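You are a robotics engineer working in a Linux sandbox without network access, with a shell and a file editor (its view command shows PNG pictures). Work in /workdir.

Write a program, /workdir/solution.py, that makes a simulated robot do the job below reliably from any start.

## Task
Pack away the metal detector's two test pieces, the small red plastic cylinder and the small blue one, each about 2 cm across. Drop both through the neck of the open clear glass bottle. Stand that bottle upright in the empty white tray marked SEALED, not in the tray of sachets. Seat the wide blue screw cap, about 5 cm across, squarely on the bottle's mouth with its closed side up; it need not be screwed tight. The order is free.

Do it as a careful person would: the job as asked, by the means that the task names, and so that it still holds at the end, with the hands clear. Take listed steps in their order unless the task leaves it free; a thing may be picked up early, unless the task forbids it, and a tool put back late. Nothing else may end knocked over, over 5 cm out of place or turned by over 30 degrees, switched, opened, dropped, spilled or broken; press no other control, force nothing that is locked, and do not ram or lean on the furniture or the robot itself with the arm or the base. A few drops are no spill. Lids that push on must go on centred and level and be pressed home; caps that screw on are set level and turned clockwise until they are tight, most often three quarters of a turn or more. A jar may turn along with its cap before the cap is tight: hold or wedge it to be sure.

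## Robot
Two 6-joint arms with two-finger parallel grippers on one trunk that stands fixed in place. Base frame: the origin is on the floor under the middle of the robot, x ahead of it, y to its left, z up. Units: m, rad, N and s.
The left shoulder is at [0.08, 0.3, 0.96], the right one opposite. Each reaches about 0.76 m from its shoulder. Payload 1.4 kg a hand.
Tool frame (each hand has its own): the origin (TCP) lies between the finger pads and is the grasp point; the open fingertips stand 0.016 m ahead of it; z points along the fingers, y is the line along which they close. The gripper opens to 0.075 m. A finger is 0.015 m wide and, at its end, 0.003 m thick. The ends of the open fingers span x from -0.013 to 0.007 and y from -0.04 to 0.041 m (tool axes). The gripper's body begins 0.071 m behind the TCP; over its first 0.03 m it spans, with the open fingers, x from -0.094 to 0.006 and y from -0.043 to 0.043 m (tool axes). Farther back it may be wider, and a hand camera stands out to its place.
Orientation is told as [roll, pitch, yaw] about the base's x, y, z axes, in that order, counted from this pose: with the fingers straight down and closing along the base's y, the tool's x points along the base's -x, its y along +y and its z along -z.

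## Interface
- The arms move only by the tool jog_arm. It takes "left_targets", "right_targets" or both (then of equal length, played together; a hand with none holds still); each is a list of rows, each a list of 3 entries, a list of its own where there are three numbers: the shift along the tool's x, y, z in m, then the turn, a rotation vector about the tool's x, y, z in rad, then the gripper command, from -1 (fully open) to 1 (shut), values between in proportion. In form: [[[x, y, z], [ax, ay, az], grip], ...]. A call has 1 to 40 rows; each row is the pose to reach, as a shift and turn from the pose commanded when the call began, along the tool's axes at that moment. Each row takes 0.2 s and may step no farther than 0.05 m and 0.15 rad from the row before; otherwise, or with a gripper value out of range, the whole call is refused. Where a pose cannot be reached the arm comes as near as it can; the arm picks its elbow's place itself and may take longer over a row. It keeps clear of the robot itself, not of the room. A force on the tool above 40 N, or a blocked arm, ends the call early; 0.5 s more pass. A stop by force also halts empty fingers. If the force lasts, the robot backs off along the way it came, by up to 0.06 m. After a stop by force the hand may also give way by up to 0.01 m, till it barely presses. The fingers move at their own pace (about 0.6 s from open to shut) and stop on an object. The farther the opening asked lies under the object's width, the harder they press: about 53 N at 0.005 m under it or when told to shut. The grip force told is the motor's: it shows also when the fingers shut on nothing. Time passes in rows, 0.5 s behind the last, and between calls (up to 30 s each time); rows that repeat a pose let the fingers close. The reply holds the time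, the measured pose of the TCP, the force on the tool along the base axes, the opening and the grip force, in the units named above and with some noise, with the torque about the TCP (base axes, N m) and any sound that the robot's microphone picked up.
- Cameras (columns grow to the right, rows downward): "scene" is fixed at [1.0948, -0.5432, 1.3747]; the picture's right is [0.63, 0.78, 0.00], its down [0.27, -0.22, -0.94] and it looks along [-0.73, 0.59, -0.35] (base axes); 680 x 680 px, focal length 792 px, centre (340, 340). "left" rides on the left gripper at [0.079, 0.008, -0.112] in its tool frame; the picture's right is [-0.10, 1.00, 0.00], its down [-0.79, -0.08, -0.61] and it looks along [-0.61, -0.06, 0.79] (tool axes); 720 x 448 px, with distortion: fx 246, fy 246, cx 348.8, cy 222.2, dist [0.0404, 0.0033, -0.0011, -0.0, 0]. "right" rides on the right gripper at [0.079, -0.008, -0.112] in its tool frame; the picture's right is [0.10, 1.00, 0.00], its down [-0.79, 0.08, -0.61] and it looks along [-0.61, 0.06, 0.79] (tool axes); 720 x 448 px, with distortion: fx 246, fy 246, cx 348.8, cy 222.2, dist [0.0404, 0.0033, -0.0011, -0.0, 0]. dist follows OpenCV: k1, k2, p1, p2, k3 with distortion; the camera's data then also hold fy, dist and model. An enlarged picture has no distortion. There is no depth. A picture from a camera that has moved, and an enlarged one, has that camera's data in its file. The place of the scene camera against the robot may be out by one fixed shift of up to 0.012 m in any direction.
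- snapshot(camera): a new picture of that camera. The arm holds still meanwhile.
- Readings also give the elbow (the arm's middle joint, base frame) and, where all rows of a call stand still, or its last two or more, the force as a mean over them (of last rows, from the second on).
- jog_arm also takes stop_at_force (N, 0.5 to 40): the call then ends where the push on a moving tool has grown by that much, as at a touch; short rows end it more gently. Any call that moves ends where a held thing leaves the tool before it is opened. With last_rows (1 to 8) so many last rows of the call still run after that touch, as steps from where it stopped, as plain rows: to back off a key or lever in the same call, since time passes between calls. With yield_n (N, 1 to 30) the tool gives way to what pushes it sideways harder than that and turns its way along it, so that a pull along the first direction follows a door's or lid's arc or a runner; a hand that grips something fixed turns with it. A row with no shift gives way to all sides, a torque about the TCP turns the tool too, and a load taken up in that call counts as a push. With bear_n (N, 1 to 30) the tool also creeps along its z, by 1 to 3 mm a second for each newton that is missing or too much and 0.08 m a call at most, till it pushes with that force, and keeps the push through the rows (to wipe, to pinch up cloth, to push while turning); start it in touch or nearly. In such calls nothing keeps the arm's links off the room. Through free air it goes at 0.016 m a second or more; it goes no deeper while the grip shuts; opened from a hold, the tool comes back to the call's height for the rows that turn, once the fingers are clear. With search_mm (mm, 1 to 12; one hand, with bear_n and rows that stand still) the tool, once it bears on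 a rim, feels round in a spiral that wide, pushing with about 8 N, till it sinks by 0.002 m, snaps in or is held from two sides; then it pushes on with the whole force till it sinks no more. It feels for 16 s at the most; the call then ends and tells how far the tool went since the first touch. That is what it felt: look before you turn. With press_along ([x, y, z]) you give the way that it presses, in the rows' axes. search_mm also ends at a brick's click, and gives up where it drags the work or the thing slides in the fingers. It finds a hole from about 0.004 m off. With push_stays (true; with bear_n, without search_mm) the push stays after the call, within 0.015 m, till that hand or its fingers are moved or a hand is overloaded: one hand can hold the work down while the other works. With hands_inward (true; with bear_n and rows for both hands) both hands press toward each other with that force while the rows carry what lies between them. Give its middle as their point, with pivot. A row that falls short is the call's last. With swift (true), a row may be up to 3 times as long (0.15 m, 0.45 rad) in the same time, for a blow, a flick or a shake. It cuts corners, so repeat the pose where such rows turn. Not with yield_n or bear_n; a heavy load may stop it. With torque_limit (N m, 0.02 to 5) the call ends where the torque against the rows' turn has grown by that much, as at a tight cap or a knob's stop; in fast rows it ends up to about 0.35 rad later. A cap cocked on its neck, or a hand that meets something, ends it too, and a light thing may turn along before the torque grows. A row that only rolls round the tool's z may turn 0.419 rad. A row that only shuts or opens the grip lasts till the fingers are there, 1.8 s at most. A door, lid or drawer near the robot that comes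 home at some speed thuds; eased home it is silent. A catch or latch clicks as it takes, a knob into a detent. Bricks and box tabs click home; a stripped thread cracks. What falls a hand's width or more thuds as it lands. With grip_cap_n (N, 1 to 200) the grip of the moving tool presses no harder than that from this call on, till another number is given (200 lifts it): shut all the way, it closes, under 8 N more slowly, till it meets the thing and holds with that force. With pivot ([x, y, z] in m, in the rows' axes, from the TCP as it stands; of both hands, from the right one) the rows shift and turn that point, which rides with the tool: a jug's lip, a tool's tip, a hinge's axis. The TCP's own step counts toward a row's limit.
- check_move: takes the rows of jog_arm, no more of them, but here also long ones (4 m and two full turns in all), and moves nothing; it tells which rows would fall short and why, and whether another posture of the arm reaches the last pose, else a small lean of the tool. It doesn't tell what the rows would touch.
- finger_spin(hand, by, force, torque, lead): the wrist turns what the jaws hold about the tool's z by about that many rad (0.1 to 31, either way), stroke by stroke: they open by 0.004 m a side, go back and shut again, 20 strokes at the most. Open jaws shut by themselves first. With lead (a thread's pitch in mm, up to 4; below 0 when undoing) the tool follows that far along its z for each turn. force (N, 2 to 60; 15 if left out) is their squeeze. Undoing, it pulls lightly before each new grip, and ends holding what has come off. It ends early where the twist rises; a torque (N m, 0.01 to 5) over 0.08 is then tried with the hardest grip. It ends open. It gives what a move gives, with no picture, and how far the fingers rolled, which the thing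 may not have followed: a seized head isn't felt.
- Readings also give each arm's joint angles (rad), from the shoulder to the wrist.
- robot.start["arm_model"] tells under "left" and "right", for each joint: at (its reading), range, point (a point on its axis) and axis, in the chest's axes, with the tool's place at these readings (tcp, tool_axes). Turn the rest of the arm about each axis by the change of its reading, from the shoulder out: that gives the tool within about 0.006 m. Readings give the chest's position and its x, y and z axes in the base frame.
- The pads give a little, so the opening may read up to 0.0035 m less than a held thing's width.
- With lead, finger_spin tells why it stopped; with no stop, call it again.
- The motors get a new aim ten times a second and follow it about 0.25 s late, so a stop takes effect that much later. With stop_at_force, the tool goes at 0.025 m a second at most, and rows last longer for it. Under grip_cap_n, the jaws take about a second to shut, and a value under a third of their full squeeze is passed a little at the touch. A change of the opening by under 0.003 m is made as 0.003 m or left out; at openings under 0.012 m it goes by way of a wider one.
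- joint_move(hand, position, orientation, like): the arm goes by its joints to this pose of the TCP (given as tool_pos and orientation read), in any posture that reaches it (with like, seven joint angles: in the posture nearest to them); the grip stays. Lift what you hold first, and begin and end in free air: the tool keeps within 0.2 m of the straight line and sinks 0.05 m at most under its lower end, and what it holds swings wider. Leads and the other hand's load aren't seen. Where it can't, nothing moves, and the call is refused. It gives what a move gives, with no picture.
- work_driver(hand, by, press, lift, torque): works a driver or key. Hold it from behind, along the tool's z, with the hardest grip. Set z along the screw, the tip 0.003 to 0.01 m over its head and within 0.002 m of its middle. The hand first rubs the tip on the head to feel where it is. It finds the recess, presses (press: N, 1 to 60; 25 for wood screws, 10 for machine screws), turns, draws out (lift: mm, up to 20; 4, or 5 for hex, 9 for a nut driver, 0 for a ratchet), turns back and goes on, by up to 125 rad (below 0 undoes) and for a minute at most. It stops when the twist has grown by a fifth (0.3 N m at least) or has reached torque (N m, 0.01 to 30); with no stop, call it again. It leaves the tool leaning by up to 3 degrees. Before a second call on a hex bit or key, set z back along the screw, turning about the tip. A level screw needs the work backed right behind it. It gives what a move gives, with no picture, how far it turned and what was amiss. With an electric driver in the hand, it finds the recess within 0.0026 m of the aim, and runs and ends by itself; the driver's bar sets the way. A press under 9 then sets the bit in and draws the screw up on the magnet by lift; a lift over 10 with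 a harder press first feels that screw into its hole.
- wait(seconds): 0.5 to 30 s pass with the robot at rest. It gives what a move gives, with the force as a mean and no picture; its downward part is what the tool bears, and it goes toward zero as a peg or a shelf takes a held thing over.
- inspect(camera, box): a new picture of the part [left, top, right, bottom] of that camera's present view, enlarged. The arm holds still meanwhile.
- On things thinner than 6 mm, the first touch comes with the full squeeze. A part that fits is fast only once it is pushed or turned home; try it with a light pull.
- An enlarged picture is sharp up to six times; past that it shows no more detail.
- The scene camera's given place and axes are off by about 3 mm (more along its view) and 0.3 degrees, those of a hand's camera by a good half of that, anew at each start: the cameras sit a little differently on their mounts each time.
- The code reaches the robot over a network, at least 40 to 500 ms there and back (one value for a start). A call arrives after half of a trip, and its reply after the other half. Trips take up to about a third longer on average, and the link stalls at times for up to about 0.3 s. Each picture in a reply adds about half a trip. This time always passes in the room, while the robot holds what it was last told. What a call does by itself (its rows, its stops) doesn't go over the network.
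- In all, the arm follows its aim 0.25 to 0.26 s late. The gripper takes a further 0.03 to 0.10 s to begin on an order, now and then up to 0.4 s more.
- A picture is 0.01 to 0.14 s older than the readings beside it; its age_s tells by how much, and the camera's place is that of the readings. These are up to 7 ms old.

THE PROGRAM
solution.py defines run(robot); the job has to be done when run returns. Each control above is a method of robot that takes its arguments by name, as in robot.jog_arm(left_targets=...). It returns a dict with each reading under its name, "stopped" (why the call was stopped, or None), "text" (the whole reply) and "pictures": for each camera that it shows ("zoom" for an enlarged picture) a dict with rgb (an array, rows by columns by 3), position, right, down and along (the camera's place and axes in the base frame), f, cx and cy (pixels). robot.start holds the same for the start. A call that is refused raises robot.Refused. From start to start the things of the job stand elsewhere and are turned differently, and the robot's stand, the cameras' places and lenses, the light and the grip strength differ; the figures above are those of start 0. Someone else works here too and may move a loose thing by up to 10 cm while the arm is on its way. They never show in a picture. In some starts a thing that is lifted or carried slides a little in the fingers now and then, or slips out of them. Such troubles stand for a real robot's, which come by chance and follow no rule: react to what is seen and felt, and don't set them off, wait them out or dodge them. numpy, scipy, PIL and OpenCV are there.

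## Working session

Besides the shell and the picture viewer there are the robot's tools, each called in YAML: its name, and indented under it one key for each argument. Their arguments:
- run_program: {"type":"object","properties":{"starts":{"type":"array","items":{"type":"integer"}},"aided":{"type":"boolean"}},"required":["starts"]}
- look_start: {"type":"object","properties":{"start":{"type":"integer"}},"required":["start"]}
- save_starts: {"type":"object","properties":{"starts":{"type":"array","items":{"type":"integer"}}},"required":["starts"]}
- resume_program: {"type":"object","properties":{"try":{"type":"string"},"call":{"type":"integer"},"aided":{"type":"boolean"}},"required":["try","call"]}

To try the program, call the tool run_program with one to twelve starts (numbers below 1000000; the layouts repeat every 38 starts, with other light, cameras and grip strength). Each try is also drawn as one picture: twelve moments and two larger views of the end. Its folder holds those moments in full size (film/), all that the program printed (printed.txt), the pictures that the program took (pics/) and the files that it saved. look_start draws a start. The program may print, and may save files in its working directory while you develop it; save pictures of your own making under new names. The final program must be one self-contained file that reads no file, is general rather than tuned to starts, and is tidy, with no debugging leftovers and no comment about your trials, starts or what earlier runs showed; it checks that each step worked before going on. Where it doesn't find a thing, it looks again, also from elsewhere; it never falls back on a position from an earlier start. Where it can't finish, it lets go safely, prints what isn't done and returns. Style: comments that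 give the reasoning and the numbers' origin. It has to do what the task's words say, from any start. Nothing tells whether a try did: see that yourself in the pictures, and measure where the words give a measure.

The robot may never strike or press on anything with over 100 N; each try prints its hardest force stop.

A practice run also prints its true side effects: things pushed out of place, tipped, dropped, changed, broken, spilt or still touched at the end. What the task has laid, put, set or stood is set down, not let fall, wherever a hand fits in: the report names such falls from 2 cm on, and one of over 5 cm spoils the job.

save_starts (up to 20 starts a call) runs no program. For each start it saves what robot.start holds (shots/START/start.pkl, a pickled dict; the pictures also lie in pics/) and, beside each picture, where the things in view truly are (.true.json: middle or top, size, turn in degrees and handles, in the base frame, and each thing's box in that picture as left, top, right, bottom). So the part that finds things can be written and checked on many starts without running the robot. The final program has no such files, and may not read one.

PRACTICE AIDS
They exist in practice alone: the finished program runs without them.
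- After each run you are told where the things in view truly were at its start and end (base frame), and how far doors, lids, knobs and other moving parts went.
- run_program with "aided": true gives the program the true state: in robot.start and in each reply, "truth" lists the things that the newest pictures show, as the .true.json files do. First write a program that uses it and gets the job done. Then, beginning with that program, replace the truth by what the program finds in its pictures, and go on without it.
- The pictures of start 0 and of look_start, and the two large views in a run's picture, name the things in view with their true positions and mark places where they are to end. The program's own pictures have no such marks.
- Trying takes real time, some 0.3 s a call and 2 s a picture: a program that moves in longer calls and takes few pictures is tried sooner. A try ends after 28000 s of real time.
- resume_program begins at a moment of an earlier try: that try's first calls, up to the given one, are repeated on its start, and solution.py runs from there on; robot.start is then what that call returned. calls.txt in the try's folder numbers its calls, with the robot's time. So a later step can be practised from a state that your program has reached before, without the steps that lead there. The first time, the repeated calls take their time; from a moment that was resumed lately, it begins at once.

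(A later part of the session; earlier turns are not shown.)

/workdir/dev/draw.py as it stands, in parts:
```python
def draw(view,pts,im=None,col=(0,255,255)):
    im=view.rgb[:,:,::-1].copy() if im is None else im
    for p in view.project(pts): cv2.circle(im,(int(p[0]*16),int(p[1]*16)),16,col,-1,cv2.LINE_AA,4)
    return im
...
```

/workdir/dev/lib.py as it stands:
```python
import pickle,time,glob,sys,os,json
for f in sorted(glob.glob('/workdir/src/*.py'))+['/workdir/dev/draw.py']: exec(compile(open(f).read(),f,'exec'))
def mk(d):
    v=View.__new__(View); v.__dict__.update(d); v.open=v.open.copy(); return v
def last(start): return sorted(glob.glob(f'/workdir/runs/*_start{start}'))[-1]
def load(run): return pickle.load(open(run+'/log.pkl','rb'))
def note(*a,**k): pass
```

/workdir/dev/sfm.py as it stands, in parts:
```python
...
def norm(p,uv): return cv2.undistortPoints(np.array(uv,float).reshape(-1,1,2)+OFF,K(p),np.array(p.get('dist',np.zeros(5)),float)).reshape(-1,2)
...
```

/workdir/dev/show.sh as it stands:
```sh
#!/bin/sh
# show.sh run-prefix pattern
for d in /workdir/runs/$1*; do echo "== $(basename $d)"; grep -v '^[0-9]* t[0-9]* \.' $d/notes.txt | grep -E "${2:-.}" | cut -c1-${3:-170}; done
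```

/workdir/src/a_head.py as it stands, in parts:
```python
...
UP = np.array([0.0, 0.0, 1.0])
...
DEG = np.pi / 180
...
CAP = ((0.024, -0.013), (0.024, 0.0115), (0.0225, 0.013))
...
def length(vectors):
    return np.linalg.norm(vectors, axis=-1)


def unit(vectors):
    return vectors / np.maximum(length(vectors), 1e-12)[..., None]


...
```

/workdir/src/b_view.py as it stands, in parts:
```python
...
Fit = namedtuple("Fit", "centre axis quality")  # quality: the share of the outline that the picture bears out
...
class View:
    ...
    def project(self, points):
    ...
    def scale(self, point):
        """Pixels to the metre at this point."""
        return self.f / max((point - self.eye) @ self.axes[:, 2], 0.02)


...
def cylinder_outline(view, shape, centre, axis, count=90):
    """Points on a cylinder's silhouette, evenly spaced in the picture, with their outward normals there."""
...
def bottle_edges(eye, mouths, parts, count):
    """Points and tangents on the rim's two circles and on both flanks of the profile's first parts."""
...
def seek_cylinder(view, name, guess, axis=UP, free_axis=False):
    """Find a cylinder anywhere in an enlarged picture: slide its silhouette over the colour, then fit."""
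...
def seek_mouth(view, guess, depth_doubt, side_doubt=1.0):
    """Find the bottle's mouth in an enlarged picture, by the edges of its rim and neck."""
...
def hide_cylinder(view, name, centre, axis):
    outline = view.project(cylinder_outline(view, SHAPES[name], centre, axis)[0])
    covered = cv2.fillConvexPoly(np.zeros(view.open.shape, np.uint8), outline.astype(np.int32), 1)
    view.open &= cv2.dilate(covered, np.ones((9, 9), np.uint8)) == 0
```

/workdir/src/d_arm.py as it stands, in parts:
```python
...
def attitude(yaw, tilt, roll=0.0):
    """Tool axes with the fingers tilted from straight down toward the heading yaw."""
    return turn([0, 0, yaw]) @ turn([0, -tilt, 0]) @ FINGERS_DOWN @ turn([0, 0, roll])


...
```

run_program:
  starts: [19,1,3,4,6,7]
  aided: true

```text
start 19: the program ran to its end; ended at 46 s after 36 calls; force stops 0; side effects: lab bottle/cap lies loose on lab bottle, it isn't pressed or screwed on; picture: runs/022_start19/film.png
truly, at the start (base frame, m): test piece middle [0.738, 0.077, 0.891], turned -84.0 degrees; lab bottle middle [0.749, 0.187, 0.948], turned 153.0 degrees; test piece middle [0.587, 0.214, 0.891], turned -48.0 degrees; tray middle [0.674, -0.087, 0.9], turned -114.0 degrees; cap middle [0.63, 0.267, 0.893], turned 90.0 degrees; powder sachet middle [0.629, 0.396, 0.888], turned 89.0 degrees; powder sachet middle [0.627, 0.467, 0.888], turned 88.0 degrees; powder sachet middle [0.627, 0.467, 0.896], turned 87.0 degrees; desiccant canister middle [0.679, -0.381, 0.894], turned 80.0 degrees; desiccant canister middle [0.678, -0.422, 0.894], turned -72.0 degrees; desiccant dish middle [0.7, -0.4, 0.891], turned 90.0 degrees; powder sachet middle [0.627, 0.534, 0.888], turned 93.0 degrees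; powder sachet middle [0.627, 0.534, 0.896], turned 90.0 degrees; powder sachet middle [0.714, 0.396, 0.896], turned 92.0 degrees; desiccant canister middle [0.721, -0.381, 0.894], turned 66.0 degrees; tray middle [0.67, 0.5, 0.895], turned -90.0 degrees
truly, at the end (base frame, m): test piece middle [0.738, 0.077, 0.891], turned -84.0 degrees; lab bottle middle [0.737, 0.193, 0.948], turned 156.0 degrees; test piece middle [0.587, 0.214, 0.891], turned -48.0 degrees; tray middle [0.674, -0.087, 0.9], turned -114.0 degrees; cap middle [0.63, 0.267, 0.893], turned 90.0 degrees; powder sachet middle [0.714, 0.396, 0.896], turned 92.0 degrees; powder sachet middle [0.629, 0.396, 0.888], turned 89.0 degrees; powder sachet middle [0.715, 0.465, 0.896], turned 90.0 degrees; powder sachet middle [0.627, 0.467, 0.896], turned 87.0 degrees; powder sachet middle [0.627, 0.467, 0.888], turned 88.0 degrees; tray middle [0.67, 0.5, 0.895], turned -90.0 degrees; metal detector reject flap middle [1.087, 0.124, 1.069], turned to -0.0 degrees (shut 0.0, open 50.0); powder sachet middle [0.627, 0.534, 0.896], turned 90.0 degrees; powder sachet middle [0.627, 0.534, 0.888], turned 93.0 degrees; tag printer print key middle [0.999, 0.492, 0.987], slid to -0.0 (shut 0.0, open 0.003); cup middle [1.082, 0.172, 0.918], turned -90.0 degrees
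truly, parts that move: metal detector reject flap turns from 0 (shut) to 50 (open) degrees: -0 at the start, -0 to -0 on the way, -0 at the end; tag printer print key slides from 0 (shut) to 3 (open) mm: -0 at the start, -0 to -0 on the way, -0 at the end
Trying again: the left arm stopped: stopped in row 7 (left hand): the held thing left the tool; the commanded pose is now the measured one.
Giving up: the left arm stopped: out of reach.
Not done: the red piece is not in the bottle; the blue piece is not in the bottle; the bottle is not in the SEALED tray; the cap is not seated.

start 1: the program ran to its end; ended at 249 s after 196 calls; force stops 0; side effects: none; picture: runs/022_start1/film.png
truly, at the start (base frame, m): test piece middle [0.531, 0.086, 0.891], turned 6.0 degrees; lab bottle middle [0.698, 0.078, 0.948], turned -61.0 degrees; test piece middle [0.458, 0.091, 0.891], turned 84.0 degrees; tray middle [0.515, -0.107, 0.9], turned -59.0 degrees; cap middle [0.523, 0.25, 0.893], turned 90.0 degrees; desiccant canister middle [0.529, -0.331, 0.894], turned 80.0 degrees; powder sachet middle [0.479, 0.446, 0.888], turned 89.0 degrees; desiccant canister middle [0.528, -0.372, 0.894], turned -72.0 degrees; desiccant dish middle [0.55, -0.35, 0.891], turned 90.0 degrees; desiccant canister middle [0.571, -0.331, 0.894], turned 66.0 degrees; powder sachet middle [0.477, 0.517, 0.888], turned 88.0 degrees; powder sachet middle [0.477, 0.517, 0.896], turned 87.0 degrees; powder sachet middle [0.564, 0.446, 0.888], turned 92.0 degrees; powder sachet middle [0.564, 0.446, 0.896], turned 92.0 degrees; pill bottle middle [0.53, -0.53, 0.929], turned 46.0 degrees; tray middle [0.52, 0.55, 0.895], turned -90.0 degrees
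truly, at the end (base frame, m): lab bottle middle [0.517, -0.108, 0.952], turned -84.0 degrees; tray middle [0.515, -0.107, 0.9], turned -59.0 degrees; cap middle [0.517, -0.108, 1.017], turned 54.0 degrees
truly, parts that move: metal detector reject flap turns from 0 (shut) to 50 (open) degrees: -0 at the start, -0 to -0 on the way, -0 at the end; metal detector main switch turns from 0 (shut) to 90 (open) degrees: 0 at the start, 0 to 0 on the way, 0 at the end; metal detector reset button slides from 0 (shut) to 3 (open) mm: -0 at the start, -0 to -0 on the way, -0 at the end
Done.

start 3: the program ran to its end; ended at 293 s after 264 calls; force stops 0; side effects: none; picture: runs/022_start3/film.png
truly, at the start (base frame, m): test piece middle [0.614, -0.015, 0.891], turned 150.0 degrees; lab bottle middle [0.715, 0.084, 0.948], turned 108.0 degrees; test piece middle [0.478, 0.129, 0.891], turned -157.0 degrees; tray middle [0.545, -0.142, 0.9], turned 171.0 degrees; cap middle [0.53, 0.169, 0.893], turned 90.0 degrees; powder sachet middle [0.529, 0.296, 0.888], turned 89.0 degrees; powder sachet middle [0.527, 0.367, 0.888], turned 88.0 degrees; powder sachet middle [0.527, 0.367, 0.896], turned 87.0 degrees; powder sachet middle [0.527, 0.434, 0.888], turned 93.0 degrees; powder sachet middle [0.527, 0.434, 0.896], turned 90.0 degrees; tray middle [0.57, 0.4, 0.895], turned -90.0 degrees; powder sachet middle [0.614, 0.296, 0.896], turned 92.0 degrees; powder sachet middle [0.615, 0.365, 0.888], turned 89.0 degrees; powder sachet middle [0.615, 0.365, 0.896], turned 90.0 degrees; powder sachet middle [0.526, 0.503, 0.888], turned 91.0 degrees; powder sachet middle [0.614, 0.434, 0.888], turned 89.0 degrees
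truly, at the end (base frame, m): lab bottle middle [0.537, -0.144, 0.952], turned 103.0 degrees; tray middle [0.545, -0.142, 0.9], turned 171.0 degrees; cap middle [0.537, -0.144, 1.017], turned 63.0 degrees
truly, parts that move: metal detector reject flap turns from 0 (shut) to 50 (open) degrees: -0 at the start, -0 to -0 on the way, -0 at the end; tag printer print key slides from 0 (shut) to 3 (open) mm: -0 at the start, -0 to -0 on the way, -0 at the end; metal detector main switch turns from 0 (shut) to 90 (open) degrees: 0 at the start, 0 to 0 on the way, 0 at the end; metal detector reset button slides from 0 (shut) to 3 (open) mm: -0 at the start, -0 to -0 on the way, -0 at the end
Trying again: the bottle is not where it was.
Trying again: the bottle is not where it was.
Trying again: the bottle is not where it was.
Done.

start 4: the program ran to its end; ended at 288 s after 238 calls; force stops 0; side effects: none; picture: runs/022_start4/film.png
truly, at the start (base frame, m): test piece middle [0.546, 0.02, 0.891], turned 44.0 degrees; lab bottle middle [0.685, 0.146, 0.948], turned 113.0 degrees; test piece middle [0.664, 0.014, 0.891], turned 115.0 degrees; tray middle [0.599, -0.236, 0.9], turned -33.0 degrees; cap middle [0.58, 0.212, 0.893], turned 90.0 degrees; powder sachet middle [0.579, 0.346, 0.888], turned 89.0 degrees; powder sachet middle [0.577, 0.417, 0.888], turned 88.0 degrees; powder sachet middle [0.577, 0.417, 0.896], turned 87.0 degrees; powder sachet middle [0.577, 0.484, 0.888], turned 93.0 degrees; powder sachet middle [0.577, 0.484, 0.896], turned 90.0 degrees; desiccant canister middle [0.629, -0.431, 0.894], turned 80.0 degrees; tray middle [0.62, 0.45, 0.895], turned -90.0 degrees; powder sachet middle [0.664, 0.346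, 0.896], turned 92.0 degrees; desiccant canister middle [0.628, -0.472, 0.894], turned -72.0 degrees; powder sachet middle [0.665, 0.415, 0.888], turned 89.0 degrees; powder sachet middle [0.665, 0.415, 0.896], turned 90.0 degrees
truly, at the end (base frame, m): lab bottle middle [0.569, -0.207, 0.952], turned 82.0 degrees; tray middle [0.599, -0.236, 0.9], turned -33.0 degrees; cap middle [0.569, -0.207, 1.017], turned 53.0 degrees
truly, parts that move: metal detector reject flap turns from 0 (shut) to 50 (open) degrees: -0 at the start, -0 to -0 on the way, -0 at the end
Done.

start 6: the program ran to its end; ended at 310 s after 198 calls; force stops 0; side effects: none; picture: runs/022_start6/film.png
truly, at the start (base frame, m): test piece middle [0.428, -0.022, 0.891], turned 163.0 degrees; lab bottle middle [0.696, 0.082, 0.948], turned -132.0 degrees; test piece middle [0.552, -0.003, 0.891], turned 155.0 degrees; tray middle [0.481, -0.251, 0.9], turned -86.0 degrees; cap middle [0.513, 0.15, 0.893], turned 90.0 degrees; powder sachet middle [0.477, 0.417, 0.896], turned 87.0 degrees; powder sachet middle [0.477, 0.484, 0.888], turned 93.0 degrees; powder sachet middle [0.477, 0.484, 0.896], turned 90.0 degrees; desiccant canister middle [0.529, -0.431, 0.894], turned 80.0 degrees; tray middle [0.52, 0.45, 0.895], turned -90.0 degrees; desiccant canister middle [0.528, -0.472, 0.894], turned -72.0 degrees; powder sachet middle [0.565, 0.415, 0.896], turned 90.0 degrees; desiccant dish middle [0.55, -0.45, 0.891], turned 90.0 degrees; desiccant canister middle [0.571, -0.431, 0.894], turned 66.0 degrees; powder sachet middle [0.476, 0.553, 0.888], turned 91.0 degrees; powder sachet middle [0.564, 0.484, 0.888], turned 89.0 degrees
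truly, at the end (base frame, m): lab bottle middle [0.478, -0.219, 0.952], turned -161.0 degrees; tray middle [0.481, -0.251, 0.9], turned -86.0 degrees; cap middle [0.478, -0.219, 1.017], turned 57.0 degrees
truly, parts that move: metal detector reject flap turns from 0 (shut) to 50 (open) degrees: -0 at the start, -0 to -0 on the way, -0 at the end; metal detector main switch turns from 0 (shut) to 90 (open) degrees: 0 at the start, 0 to 0 on the way, 0 at the end; metal detector reset button slides from 0 (shut) to 3 (open) mm: -0 at the start, -0 to -0 on the way, -0 at the end
Done.

start 7: the program ran to its end; ended at 399 s after 306 calls; force stops 0; side effects: none; picture: runs/022_start7/film.png
truly, at the start (base frame, m): test piece middle [0.617, -0.049, 0.891], turned 119.0 degrees; lab bottle middle [0.66, 0.065, 0.948], turned 18.0 degrees; test piece middle [0.483, 0.083, 0.891], turned -61.0 degrees; tray middle [0.478, -0.184, 0.9], turned -99.0 degrees; cap middle [0.526, 0.15, 0.893], turned 90.0 degrees; powder sachet middle [0.479, 0.346, 0.888], turned 89.0 degrees; powder sachet middle [0.477, 0.417, 0.888], turned 88.0 degrees; powder sachet middle [0.477, 0.417, 0.896], turned 87.0 degrees; powder sachet middle [0.477, 0.484, 0.888], turned 93.0 degrees; powder sachet middle [0.477, 0.484, 0.896], turned 90.0 degrees; desiccant canister middle [0.529, -0.431, 0.894], turned 80.0 degrees; tray middle [0.52, 0.45, 0.895], turned -90.0 degrees; powder sachet middle [0.564, 0.346, 0.896], turned 92.0 degrees; desiccant canister middle [0.528, -0.472, 0.894], turned -72.0 degrees; powder sachet middle [0.565, 0.415, 0.888], turned 89.0 degrees; powder sachet middle [0.565, 0.415, 0.896], turned 90.0 degrees
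truly, at the end (base frame, m): lab bottle middle [0.481, -0.186, 0.952], turned -6.0 degrees; tray middle [0.478, -0.184, 0.9], turned -99.0 degrees; cap middle [0.481, -0.186, 1.017], turned 86.0 degrees
truly, parts that move: metal detector reject flap turns from 0 (shut) to 50 (open) degrees: -0 at the start, -0 to -0 on the way, -0 at the end; metal detector main switch turns from 0 (shut) to 90 (open) degrees: 0 at the start, 0 to 0 on the way, 0 at the end; metal detector reset button slides from 0 (shut) to 3 (open) mm: -0 at the start, -0 to -0 on the way, -0 at the end; tag printer print key slides from 0 (shut) to 3 (open) mm: -0 at the start, -0 to -0 on the way, -0 at the end
Trying again: the bottle is not where it was.
Trying again: the bottle is not where it was.
Done.
```

```bash
cd /workdir && tail -12 runs/022_start19/notes.txt | cut -c1-420; dev/show.sh 022 'close' 130 | cut -d' ' -f4-; dev/show.sh 022_start3 'setback|TRUE lab' 130;  dev/show.sh 022_start7 'both|setback|TRUE lab|lower' 130
```

```text
29 t36 . l 3 [0.751,0.191,1.004] [-2.8,2.8,-0.6] [3.0,10.9,2.1] 0.0659
30 t37 . l 1 [0.754,0.19,1.009] [-1.7,3.5,4.3] [0.9,-0.5,3.8] 0.0659
31 t38 . l 1 [0.754,0.189,1.01] [-0.8,3.9,8.9] [-0.3,-9.5,3.8] 0.0659
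32 t38 . l 1 [0.754,0.188,1.005] [-0.7,3.1,8.0] [-0.1,-11.3,3.5] 0.0659
33 t41 . l 3 [0.754,0.186,1.006] [-0.6,1.6,8.7] [-2.7,-13.6,1.7] 0.0359
33 t41 grip bottle 0.0359 [0.5,-2.0,1.6] [-0.2,-4.7,2.6]
34 t43 TEXT (stopped in row 7 (left hand): the held thing left the tool; the commanded pose is now the measured one)
34 t43 . l 8 [0.755,0.188,1.046] [0.7,1.8,-25.9] [2.7,13.6,0.3] 0.0086
34 t43 setback the left arm stopped: stopped in row 7 (left hand): the held thing left the tool; the commanded pose is now the measured one
35 t45 . l 7 [0.743,0.19,1.124] [0.2,-0.6,11.7] [-2.7,-25.3,-0.6] 0.0
36 t46 TEXT (left hand out of reach, approached as far as the arm can: row 3 (row 3: the arm is stretched; short by 0.007 m and 0.017 rad))
36 t46 . l 5 [0.698,0.198,1.128] [39.3,-7.0,-24.2] [-11.3,-67.8,-2.6] 0.0

bottle left 66.000 [-2.6,-3.2,6.6] 0.569 twist [0.267,-0.978,-0.974] [0.7,1.209,-1.411]
red piece right 47.000 [1.0,-1.6,0.0] 0.916 twist [0.7,0.6,2.3] [0.8,-0.3,1.7]
blue piece right 42.000 [0.5,-2.0,0.3] 0.857 twist [0.7,0.5,2.2] [0.9,-0.3,2.0]
cap left 57.000 [-2.9,-5.9,2.6] 0.968 twist [0.273,-1.001,-0.979] [0.9,0.8,-1.7]

bottle left 78.000 [0.2,4.7,-2.6] 0.684 twist [-2.3,-1.5,-2.5] [2.3,-1.2,-1.8]

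bottle left 66.000 [-11.4,10.8,-11.3] 0.208 twist [4.6,-1.3,4.8] [-1.8,5.7,3.2]
bottle left 66.000 [-11.2,12.8,-9.5] 0.180 twist [4.6,-1.1,4.8] [-1.8,5.5,3.2]
bottle left 66.000 [15.7,-6.4,15.6] 0.000 twist [4.6,-1.0,4.7] [-1.8,5.7,3.1]
bottle right 72.000 [5.1,5.2,-3.8] 0.552 twist [1.4,1.4,1.7] [0.9,-1.217,0.913]
red piece right 47.000 [8.9,7.9,-0.9] 0.935 twist [1.5,1.3,1.5] [1.321,-0.935,0.554]
blue piece right 47.000 [6.8,8.6,-3.1] 0.922 twist [1.4,1.5,1.7] [-0.0,-1.7,1.7]
cap right 51.000 [9.0,4.2,-1.6] 0.924 twist [1.3,1.5,1.7] [1.201,-0.784,0.48]

bottle left 84.000 [10.8,2.8,4.9] 0.468 twist [0.9,0.2,-3.4] [-1.2,1.3,-3.6]
blue piece right 47.000 [-4.1,11.3,11.2] 0.901 twist [-2.1,-1.7,-3.5] [-0.1,3.1,-2.7]
red piece right 54.000 [3.6,12.3,12.2] 0.899 twist [-2.2,-1.6,-3.3] [0.3,3.3,-2.3]
cap left 42.000 [4.0,0.7,4.3] 0.955 twist [0.8,0.2,-3.4] [-1.0,1.2,-3.4]
cap right 42.000 [-0.4,9.3,8.8] 0.867 twist [-2.2,-1.6,-3.3] [0.1,3.1,-2.7]

bottle left 72.000 [4.3,-0.2,12.8] 0.428 twist [2.2,-0.3,-1.0] [-0.6,2.8,-1.7]
red piece right 47.000 [2.1,-4.0,-4.0] 0.906 twist [1.7,1.3,0.4] [1.0,-1.493,-0.596]
blue piece right 47.000 [3.1,0.1,-5.3] 0.894 twist [1.6,1.3,0.3] [0.9,-1.7,-0.7]
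cap right 47.000 [2.4,-3.5,-4.1] 0.934 twist [1.7,1.3,0.3] [0.992,-1.296,-0.716]

bottle left 66.000 [7.0,6.8,-8.0] 0.655 twist [-2.3,1.4,-2.2] [-0.5,-1.9,-1.2]
red piece right 47.000 [-1.1,5.6,2.0] 0.915 twist [0.69,0.21,-0.697] [-0.103,-0.206,-1.255]
blue piece right 42.000 [0.1,5.8,2.0] 0.886 twist [0.769,0.162,-0.71] [-0.358,-0.257,-0.672]
cap right 47.000 [1.0,0.4,1.6] 0.918 twist [0.747,0.076,-0.821] [0.176,-0.102,-1.302]
cap right 35.000 [0.6,2.2,0.0] 0.913 twist [0.709,0.181,-0.752] [0.003,-0.132,-1.189]
cap right 42.000 [-0.0,3.1,-0.1] 0.900 twist [0.709,0.229,-0.684] [0.083,-0.235,-1.089]
== 022_start3
7 t15   TRUE lab bottle (0.715 0.084 0.948) 0
25 t29 setback the bottle is not where it was
46 t49 setback the bottle is not where it was
67 t68 setback the bottle is not where it was
70 t74   TRUE lab bottle (0.713 -0.013 0.948) 0
98 t101   TRUE lab bottle (0.535 -0.146 1.036) 5
99 t101   TRUE lab bottle (0.534 -0.146 1.034) 5
119 t126   TRUE lab bottle (0.538 -0.145 0.952) 0
256 t287   TRUE lab bottle (0.537 -0.144 0.952) 0
== 022_start7
7 t15   TRUE lab bottle (0.660 0.065 0.948) 0
38 t49   TRUE lab bottle (0.476 -0.173 1.041) 2
39 t49   TRUE lab bottle (0.476 -0.173 1.040) 2
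52 t66 lower [-32.4,-36.9,-34.4,-34.6,-32.4,-28.0,-23.4,-18.7,-14.3,-9.6,-5.2,-0.3] 10.699
58 t76   TRUE lab bottle (0.483 -0.186 0.952) 0
89 t113 both red piece [0.4,0.9,27.9] [0.008,-0.007] 0.853 0.631 [-1.7,0.5,-2.1] [7.3,1.0,4.4]
91 t117 both red piece [-0.3,-0.2,6.6] [0.008,0.0] 0.869 0.541 [0.481,-0.664,0.307] [7.3,-0.4,3.5]
92 t118 lower [-3.0,-3.6] 1.024
98 t128   TRUE lab bottle (0.482 -0.186 0.952) 0
139 t172 both blue piece [2.3,0.2,29.5] [-0.007,0.028] 0.903 0.604 [-2.4,-0.5,-1.4] [5.0,0.2,4.7]
141 t176 both blue piece [-0.4,0.4,6.2] [-0.007,-0.012] 0.849 0.601 [0.231,0.181,-0.449] [4.8,0.4,5.9]
142 t177 lower [-3.9,-4.3] 0.798
182 t226 both cap [-2.9,-2.1,29.0] [0.012,-0.001] 0.866 0.640 [0.3,3.2,-1.2] [6.9,0.9,5.3]
184 t230 both cap [-2.7,0.1,7.4] [0.011,0.002] 0.959 0.661 [2.9,0.3,-1.1] [6.9,0.3,5.4]
186 t234 both cap [-0.5,-0.2,8.6] [0.004,-0.002] 0.934 0.590 [0.003,-0.161,-0.011] [6.6,0.0,5.8]
189 t237 lower [-2.2,-4.1,-0.4,4.6] 16.391
192 t241 both cap [-5.3,-0.8,7.3] [0.011,0.002] 0.947 0.685 [3.6,2.3,-1.7] [6.7,0.0,5.4]
194 t245 both cap [5.8,0.1,6.7] [0.002,-0.002] 0.866 0.536 [-4.1,-2.2,1.6] [6.5,0.4,6.0]
196 t249 both cap [-5.0,-0.1,3.9] [0.006,-0.005] 0.926 0.304 [4.4,2.0,-1.5] [6.5,0.3,6.1]
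196 t249 setback the bottle is not where it was
206 t265 lower [5.4,5.0,4.3,5.0,5.1,8.4,13.0] 12.987
236 t308 both cap [-1.7,0.0,25.8] [-0.015,-0.011] 0.912 0.583 [0.192,0.93,0.744] [4.4,0.6,4.0]
238 t311 both cap [-2.1,-0.0,9.5] [-0.005,-0.013] 0.889 0.367 [-0.3,-0.0,-2.6] [6.2,0.3,2.2]
240 t315 both cap [-0.1,0.7,4.2] [-0.006,-0.015] 0.879 0.237 [0.7,0.0,1.6] [5.5,0.5,2.4]
240 t315 setback the bottle is not where it was
251 t331 lower [2.5,5.3,6.0,5.8,6.1,7.1,9.0,13.7] 8.720
281 t374 both cap [-1.8,0.2,25.5] [0.022,-0.0] 0.952 0.638 [0.666,0.659,0.346] [4.9,0.5,3.8]
283 t377 both cap [0.5,0.5,6.3] [0.021,0.0] 0.931 0.714 [0.33,-0.415,0.124] [4.7,0.6,4.1]
288 t382 lower [-3.9,-3.6,-4.2,-4.2,-3.6,-3.2] -0.555
294 t392   TRUE lab bottle (0.481 -0.186 0.952) 0
```

```bash
cd /workdir && cat dev/draw.py; ls runs/022_start3/pics | sed -n '30,50p' | tr '\n' ' '; python3 - <<'E'
exec(open('/workdir/dev/lib.py').read())
L=load('runs/022_start7'); I=[]
for e in L:
    if e[1] in (186,192,196,240):
        v=mk(e[3]); im=v.rgb.copy(); rim=e[4][1]
        for p in v.project(bottle_edges(v.eye,rim[0],4,10)[0]): cv2.circle(im,tuple(np.rint(p).astype(int).tolist()),1,(255,0,0),-1)
        c=v.project(rim[0]).astype(int); im=np.pad(im,((300,300),(300,300),(0,0)))[c[1]+300-150:c[1]+300+200,c[0]+300-200:c[0]+300+200]; I.append(im[...,::-1]); print(v.rgb.shape,v.scale(rim[0]),v.eye-rim[0])
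for r in ('022_start3','022_start6'):
    f=sorted(glob.glob('runs/%s/pics/02[4-7]*zoom.png'%r))[0]; im=cv2.imread(f); I.append(cv2.resize(im,(400,350)))
cv2.imwrite('dev/v.jpg',np.vstack([np.hstack(I[:3]),np.hstack(I[3:])]))
E
```

```text
def draw(view,pts,im=None,col=(0,255,255)):
    im=view.rgb[:,:,::-1].copy() if im is None else im
    for p in view.project(pts): cv2.circle(im,(int(p[0]*16),int(p[1]*16)),16,col,-1,cv2.LINE_AA,4)
    return im
def montage(ims,cols,size,fn='/workdir/dev/v.jpg',labels=None):
    out=[]
    for k,i in enumerate(ims):
        s=min(size[0]/i.shape[1],size[1]/i.shape[0]); j=cv2.resize(i,None,fx=s,fy=s,interpolation=cv2.INTER_AREA)[:size[1],:size[0]]
        c=np.zeros((size[1],size[0],3),np.uint8); c[:j.shape[0],:j.shape[1]]=j
        if labels: cv2.putText(c,labels[k],(4,16),0,0.5,(0,0,0),3); cv2.putText(c,labels[k],(4,16),0,0.5,(0,255,255),1)
        out.append(c)
    while len(out)%cols: out.append(out[0]*0)
    cv2.imwrite(fn,np.vstack([np.hstack(out[i:i+cols]) for i in range(0,len(out),cols)]))
np.set_printoptions(suppress=True,linewidth=170,precision=4)
020_zoom.png 021_zoom.json 021_zoom.png 022_zoom.json 022_zoom.png 023_zoom.json 023_zoom.png 028_left.json 028_left.png 029_zoom.json 029_zoom.png 033_left.json 033_left.png 034_right.json 034_right.png 035_scene.json 035_scene.png 036_zoom.json 036_zoom.png 037_zoom.json 037_zoom.png (450, 720, 3) 4648.472017832426 [-0.1299 -0.0416  0.0506]
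(450, 720, 3) 4512.553580899301 [-0.1338 -0.0433  0.0495]
(450, 720, 3) 4498.701983543614 [-0.1344 -0.0429  0.0461]
(450, 720, 3) 4665.159612999181 [-0.1193 -0.0381  0.0713]Traceback (most recent call last):
  File "<stdin>", line 9, in <module>
IndexError: list index out of range
```

View /workdir/dev/v.jpg

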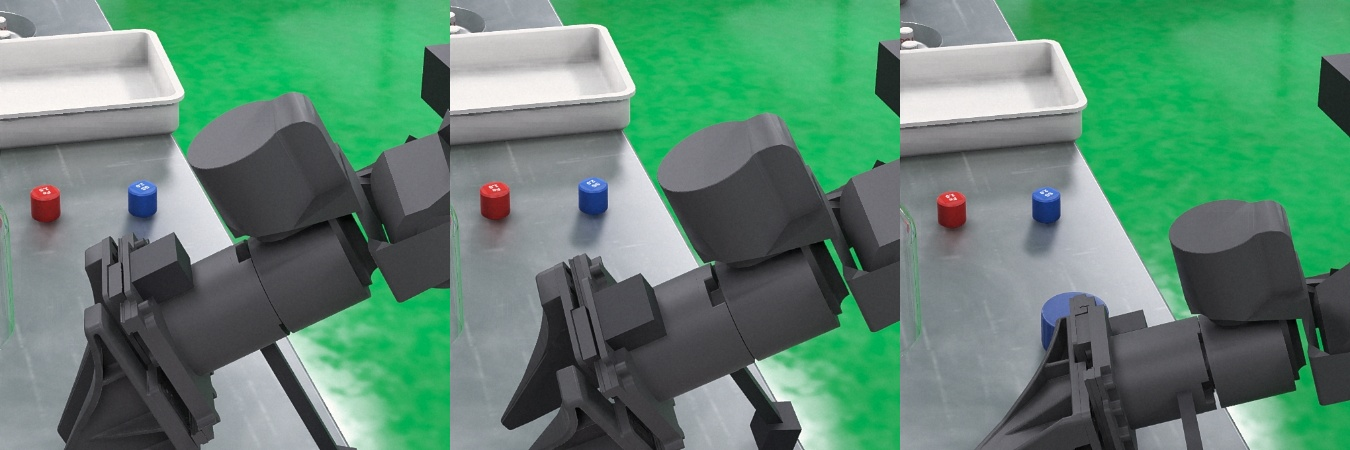

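```bash
cd /workdir && python3 - <<'E'
exec(open('/workdir/dev/lib.py').read())
L=load('runs/022_start7'); I=[]
for e in L:
    if e[1] in (186,192,196,240):
        v=mk(e[3]); rim=e[4][1]; im=draw(v,bottle_edges(v.eye,rim[0],4,6)[0],col=(0,0,255))
        c=v.project(rim[0]).astype(int); im=np.pad(im,((300,300),(300,300),(0,0)))[c[1]+300-100:c[1]+300+250,c[0]+300-200:c[0]+300+200]; I.append(im)
for r in ('022_start3','022_start6'):
    f=sorted(glob.glob('runs/%s/pics/02[5-9]*zoom.png'%r)+glob.glob('runs/%s/pics/03[0-2]*zoom.png'%r))[0]; im=cv2.imread(f); print(im.shape); I.append(im[50:400,160:560])
cv2.imwrite('dev/v.jpg',np.vstack([np.hstack(I[:3]),np.hstack(I[3:])]))
E
```

```text
(450, 720, 3)
(450, 720, 3)
```

View /workdir/dev/v.jpg

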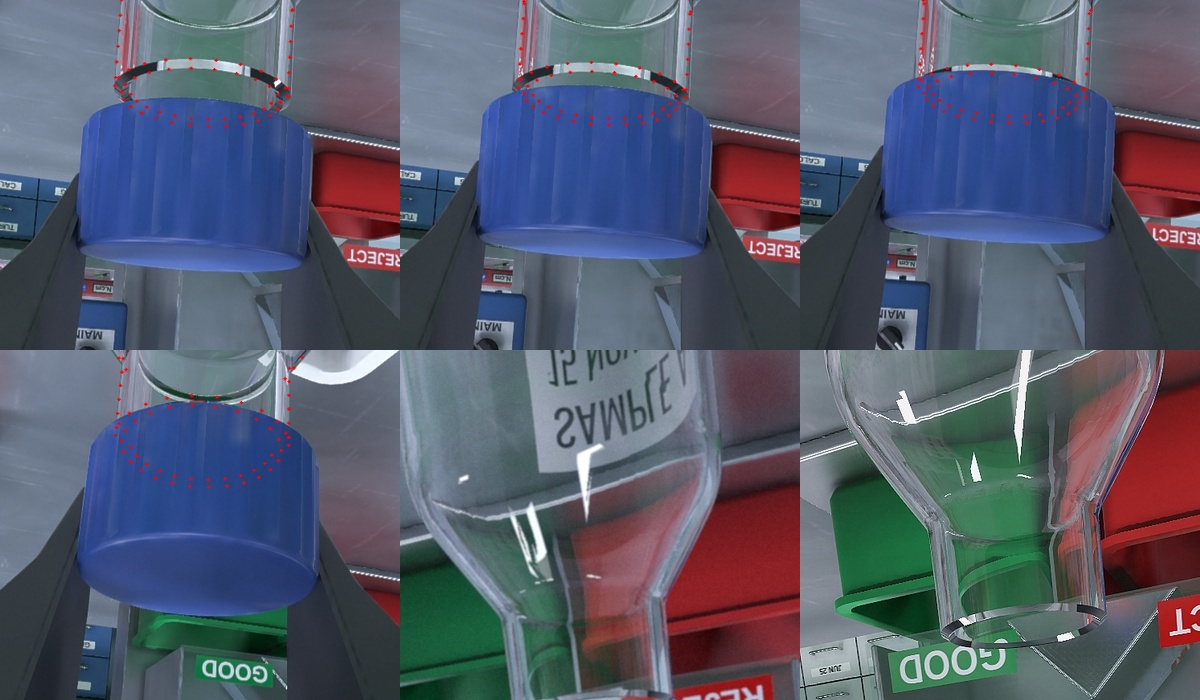

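```bash
cd /workdir && head -32 runs/022_start3/notes.txt | tail -26 | cut -c1-250; grep -E 'survey|close' runs/022_start3/notes.txt | sed -n 7,9p | cut -c1-250
```

```text
7 t15   TRUE test piece (0.614 -0.015 0.891) 0
7 t15   TRUE lab bottle (0.715 0.084 0.948) 0
7 t15   TRUE test piece (0.478 0.129 0.891) 0
7 t15   TRUE tray (0.545 -0.142 0.900) 0
7 t15   TRUE cap (0.530 0.169 0.893) 0
20 t15 .sights (red0.924 blu0.890 cap0.953 red0.964 blu0.984 cap0.945 red0.894 blu0.899 cap0.921)
20 t15 trayq 0.536 [0.545,-0.145,0.92]
20 t15 trayq 0.538 [0.568,0.4,0.91]
21 t15 bottle left [0.716,0.08,1.018] ([0.716,0.083,1.017] [0.0,0.0,1.0] 0.557)
21 t15 survey 0 () red[0.477,0.127,0.891] blu[0.612,-0.016,0.891] cap[0.53,0.168,0.893] bot[0.716,0.081,1.016] ([0.006,0.001,-0.02] [-0.009,-0.001,0.003] [0.0,-0.009,-0.009])
21 t15 plan bottle True 0.094 [0.545,-0.145,1.02]
22 t28 . l 17 [0.673,0.095,1.086] [-2.2,-0.0,5.9] [2.2,-15.7,-1.2] 0.066
23 t29 . l 2 [0.675,0.094,1.082] [-1.8,-0.2,5.2] [2.9,-13.8,-2.3] 0.066
24 t29   TRUE tray (0.570 0.400 0.895) 0
25 t29 close bottle left 66.000 [-11.4,10.8,-11.3] 0.208 twist [4.6,-1.3,4.8] [-1.8,5.7,3.2]
25 t29 setback the bottle is not where it was
26 t34 . l 17 [0.323,0.248,1.321] [3.1,-1.7,0.6] [-7.6,3.6,3.6] 0.0749
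27 t34 .anchor [0.7,0.1,2.1] [-10.3,-1.9,2.3]
41 t34 .sights (red0.922 blu0.902 cap0.954 red0.966 blu0.985 cap0.942 red0.894 blu0.893 cap0.922)
41 t34 trayq 0.563 [0.542,-0.15,0.92]
41 t34 trayq 0.548 [0.568,0.398,0.91]
42 t34 bottle left [0.716,0.076,1.018] ([0.715,0.08,1.017] [0.0,0.0,1.0] 0.544)
42 t34 survey 0 () red[0.476,0.125,0.891] blu[0.612,-0.019,0.891] cap[0.529,0.165,0.893] bot[0.715,0.078,1.016] ([0.004,-0.003,-0.02] [-0.01,-0.004,0.003] [-0.0,-0.012,-0.009])
42 t34 plan bottle True 0.104 [0.542,-0.15,1.02]
43 t48 . l 17 [0.675,0.092,1.088] [-0.1,-0.6,7.7] [2.3,-15.4,-1.2] 0.066
44 t49 . l 2 [0.676,0.091,1.084] [-1.0,-0.7,7.3] [3.3,-11.6,-3.3] 0.066
84 t74 survey 0 () red[0.474,0.119,0.891] blu[0.61,-0.025,0.891] cap[0.53,0.165,0.893] bot[0.712,-0.025,1.016] ([0.003,-0.009,-0.02] [-0.011,-0.009,0.003] [-0.002,-0.017,-0.009])
88 t88 close bottle right 72.000 [5.1,5.2,-3.8] 0.552 twist [1.4,1.4,1.7] [0.9,-1.217,0.913]
132 t126 survey 0 () red[0.474,0.115,0.891] blu[0.61,-0.029,0.891] cap[0.528,0.156,0.893] bot[0.534,-0.159,1.02] ([0.002,-0.012,-0.019] [-0.012,-0.011,0.003] [-0.002,-0.021,-0.009])
```

```bash
cd /workdir && python3 - <<'E'
exec(open('/workdir/dev/lib.py').read())
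I=[]
for r in ('runs/018_start0','runs/018_start5'):
  L=load(r); n=0
  for e in L:
    if e[0]=='other':
        v=mk(e[3]); held,rim=[Fit(*f) for f in e[4]]; t0=time.time()
        h=seek_cylinder(v,'cap',held.centre,held.axis); hide_cylinder(v,'cap',h.centre,h.axis)
        g=rim.centre+h.centre-held.centre
        m=seek_mouth(v,g,0.001,0.004)
        side=unit(np.cross(UP,h.centre-v.eye)); d=(unit(m.centre-v.eye)*length(g-v.eye)+v.eye-g)
        print(r,e[2],'%.2f %.2f'%(h.quality,m.quality),'side',side[:2].round(2),'disagree %.2f'%(d@side*1e3),'dz %.2f'%(d[2]*1e3),v.scale(g).round(),round(time.time()-t0,2))
        n+=1
        if n<3:
            im=draw(v,np.vstack([bottle_edges(v.eye,m.centre,4,5)[0],cylinder_outline(v,CAP,h.centre,h.axis,30)[0]]),col=(0,0,255))
            c=v.project(m.centre).astype(int); I.append(np.pad(im,((300,300),(300,300),(0,0)))[c[1]+100:c[1]+500,c[0]+140:c[0]+460])
cv2.imwrite('dev/v.jpg',np.hstack(I))
E
```

```text
runs/018_start0 right 0.29 0.34 side [-0.72  0.7 ] disagree -0.78 dz -0.33 2257.0 0.27
runs/018_start0 scene 0.72 0.63 side [-0.84 -0.54] disagree -0.96 dz -0.59 5643.0 0.26
runs/018_start0 right 0.21 0.22 side [-0.72  0.7 ] disagree -0.76 dz -1.03 2187.0 0.23
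runs/018_start0 scene 0.71 0.59 side [-0.84 -0.54] disagree -1.05 dz -0.63 5640.0 0.3
runs/018_start0 right 0.26 0.42 side [-0.72  0.69] disagree -0.81 dz -0.44 2124.0 0.29
runs/018_start0 scene 0.71 0.65 side [-0.84 -0.54] disagree -0.98 dz -0.72 5619.0 0.29
runs/018_start5 right 0.34 0.44 side [-0.83  0.55] disagree -0.44 dz -1.67 1935.0 0.27
runs/018_start5 scene 0.70 0.50 side [-1.    0.02] disagree -0.85 dz -0.34 3950.0 0.33
runs/018_start5 right 0.32 0.37 side [-0.83  0.55] disagree -0.71 dz -1.67 1940.0 0.26
runs/018_start5 scene 0.69 0.40 side [-1.    0.02] disagree -1.08 dz -0.42 3940.0 0.33
runs/018_start5 right 0.33 0.37 side [-0.84  0.55] disagree -1.39 dz -2.42 1950.0 0.25
runs/018_start5 scene 0.71 0.50 side [-1.    0.02] disagree -0.93 dz -0.46 3950.0 0.35
```

View /workdir/dev/v.jpg

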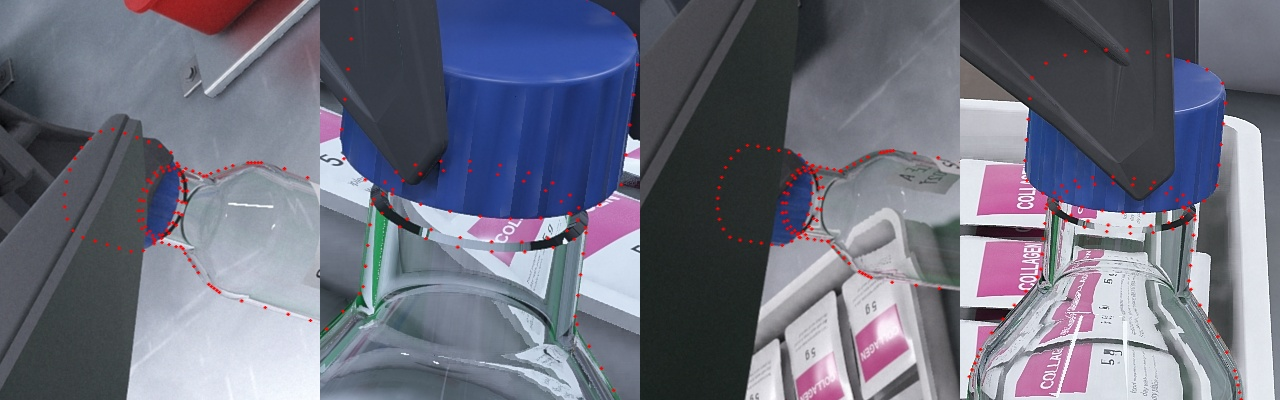

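```bash
cd /workdir && cat > dev/parse.py <<'E'
import re,glob,numpy as np
def vec(l): return [np.array(eval(x),float) for x in re.findall(r'\[[-0-9.,e]+\]',l)]
def closes(pat):
    for r in sorted(glob.glob('/workdir/runs/'+pat)):
        T=[];P={}
        for l in open(r+'/notes.txt'):
            w=l.split()
            if 'TRUE' in l and 'tray' not in l:
                c=np.array(re.findall(r'-?\d\.\d+',l),float); T.append(c+[0,0,.068*('lab' in l)])
            if w[2]=='survey': P={k:np.array(eval(v)) for k,v in re.findall(r'([a-z]{3})(\[[-0-9.,]+\])',l)}
            if w[2]=='close':
                v=vec(l); p=P[w[3][:3]]; t=min(T,key=lambda t:np.linalg.norm(t-p)); m=re.search(r'(left|right) ([\d.]+) \S+ ([\d.]+)',l)
                yield r[-11:],w[3],m[1],float(m[2]),float(m[3]),p,t,v
E
python3 - <<'E'
exec(open('/workdir/dev/lib.py').read()); exec(open('/workdir/dev/parse.py').read())
X=[];Y=[]
for r,n,side,tilt,q,p,t,v in closes('022*'):
    if q<.4: continue
    yaw=np.arctan2(p[1]-(.3 if side=='left' else -.3),p[0]-.06); A=attitude(yaw,tilt*DEG)
    X.append(v[2]*DEG); Y.append(-(v[0]*1e-3+p-t)@A)
X=np.array(X);Y=np.array(Y); X1=np.c_[X,np.ones(len(X))]
B=np.linalg.lstsq(X1,Y,rcond=None)[0]; print(B.T, Y.std(0), (Y-X1@B).std(0))
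for L in (.17,.2,.24): print(L,np.sqrt(((Y-np.cross(X,[.044,0,L]))**2).mean(0)))
E
```

```text
[[-0.0449  0.1701  0.0297  0.0025]
 [-0.0009 -0.0633  0.08    0.003 ]
 [ 0.0847  0.123   0.0285 -0.0013]] [0.0048 0.0048 0.0039] [0.0016 0.0033 0.0028]
0.17 [0.0024 0.0063 0.0049]
0.2 [0.0026 0.0066 0.0049]
0.24 [0.0032 0.0071 0.0049]
```

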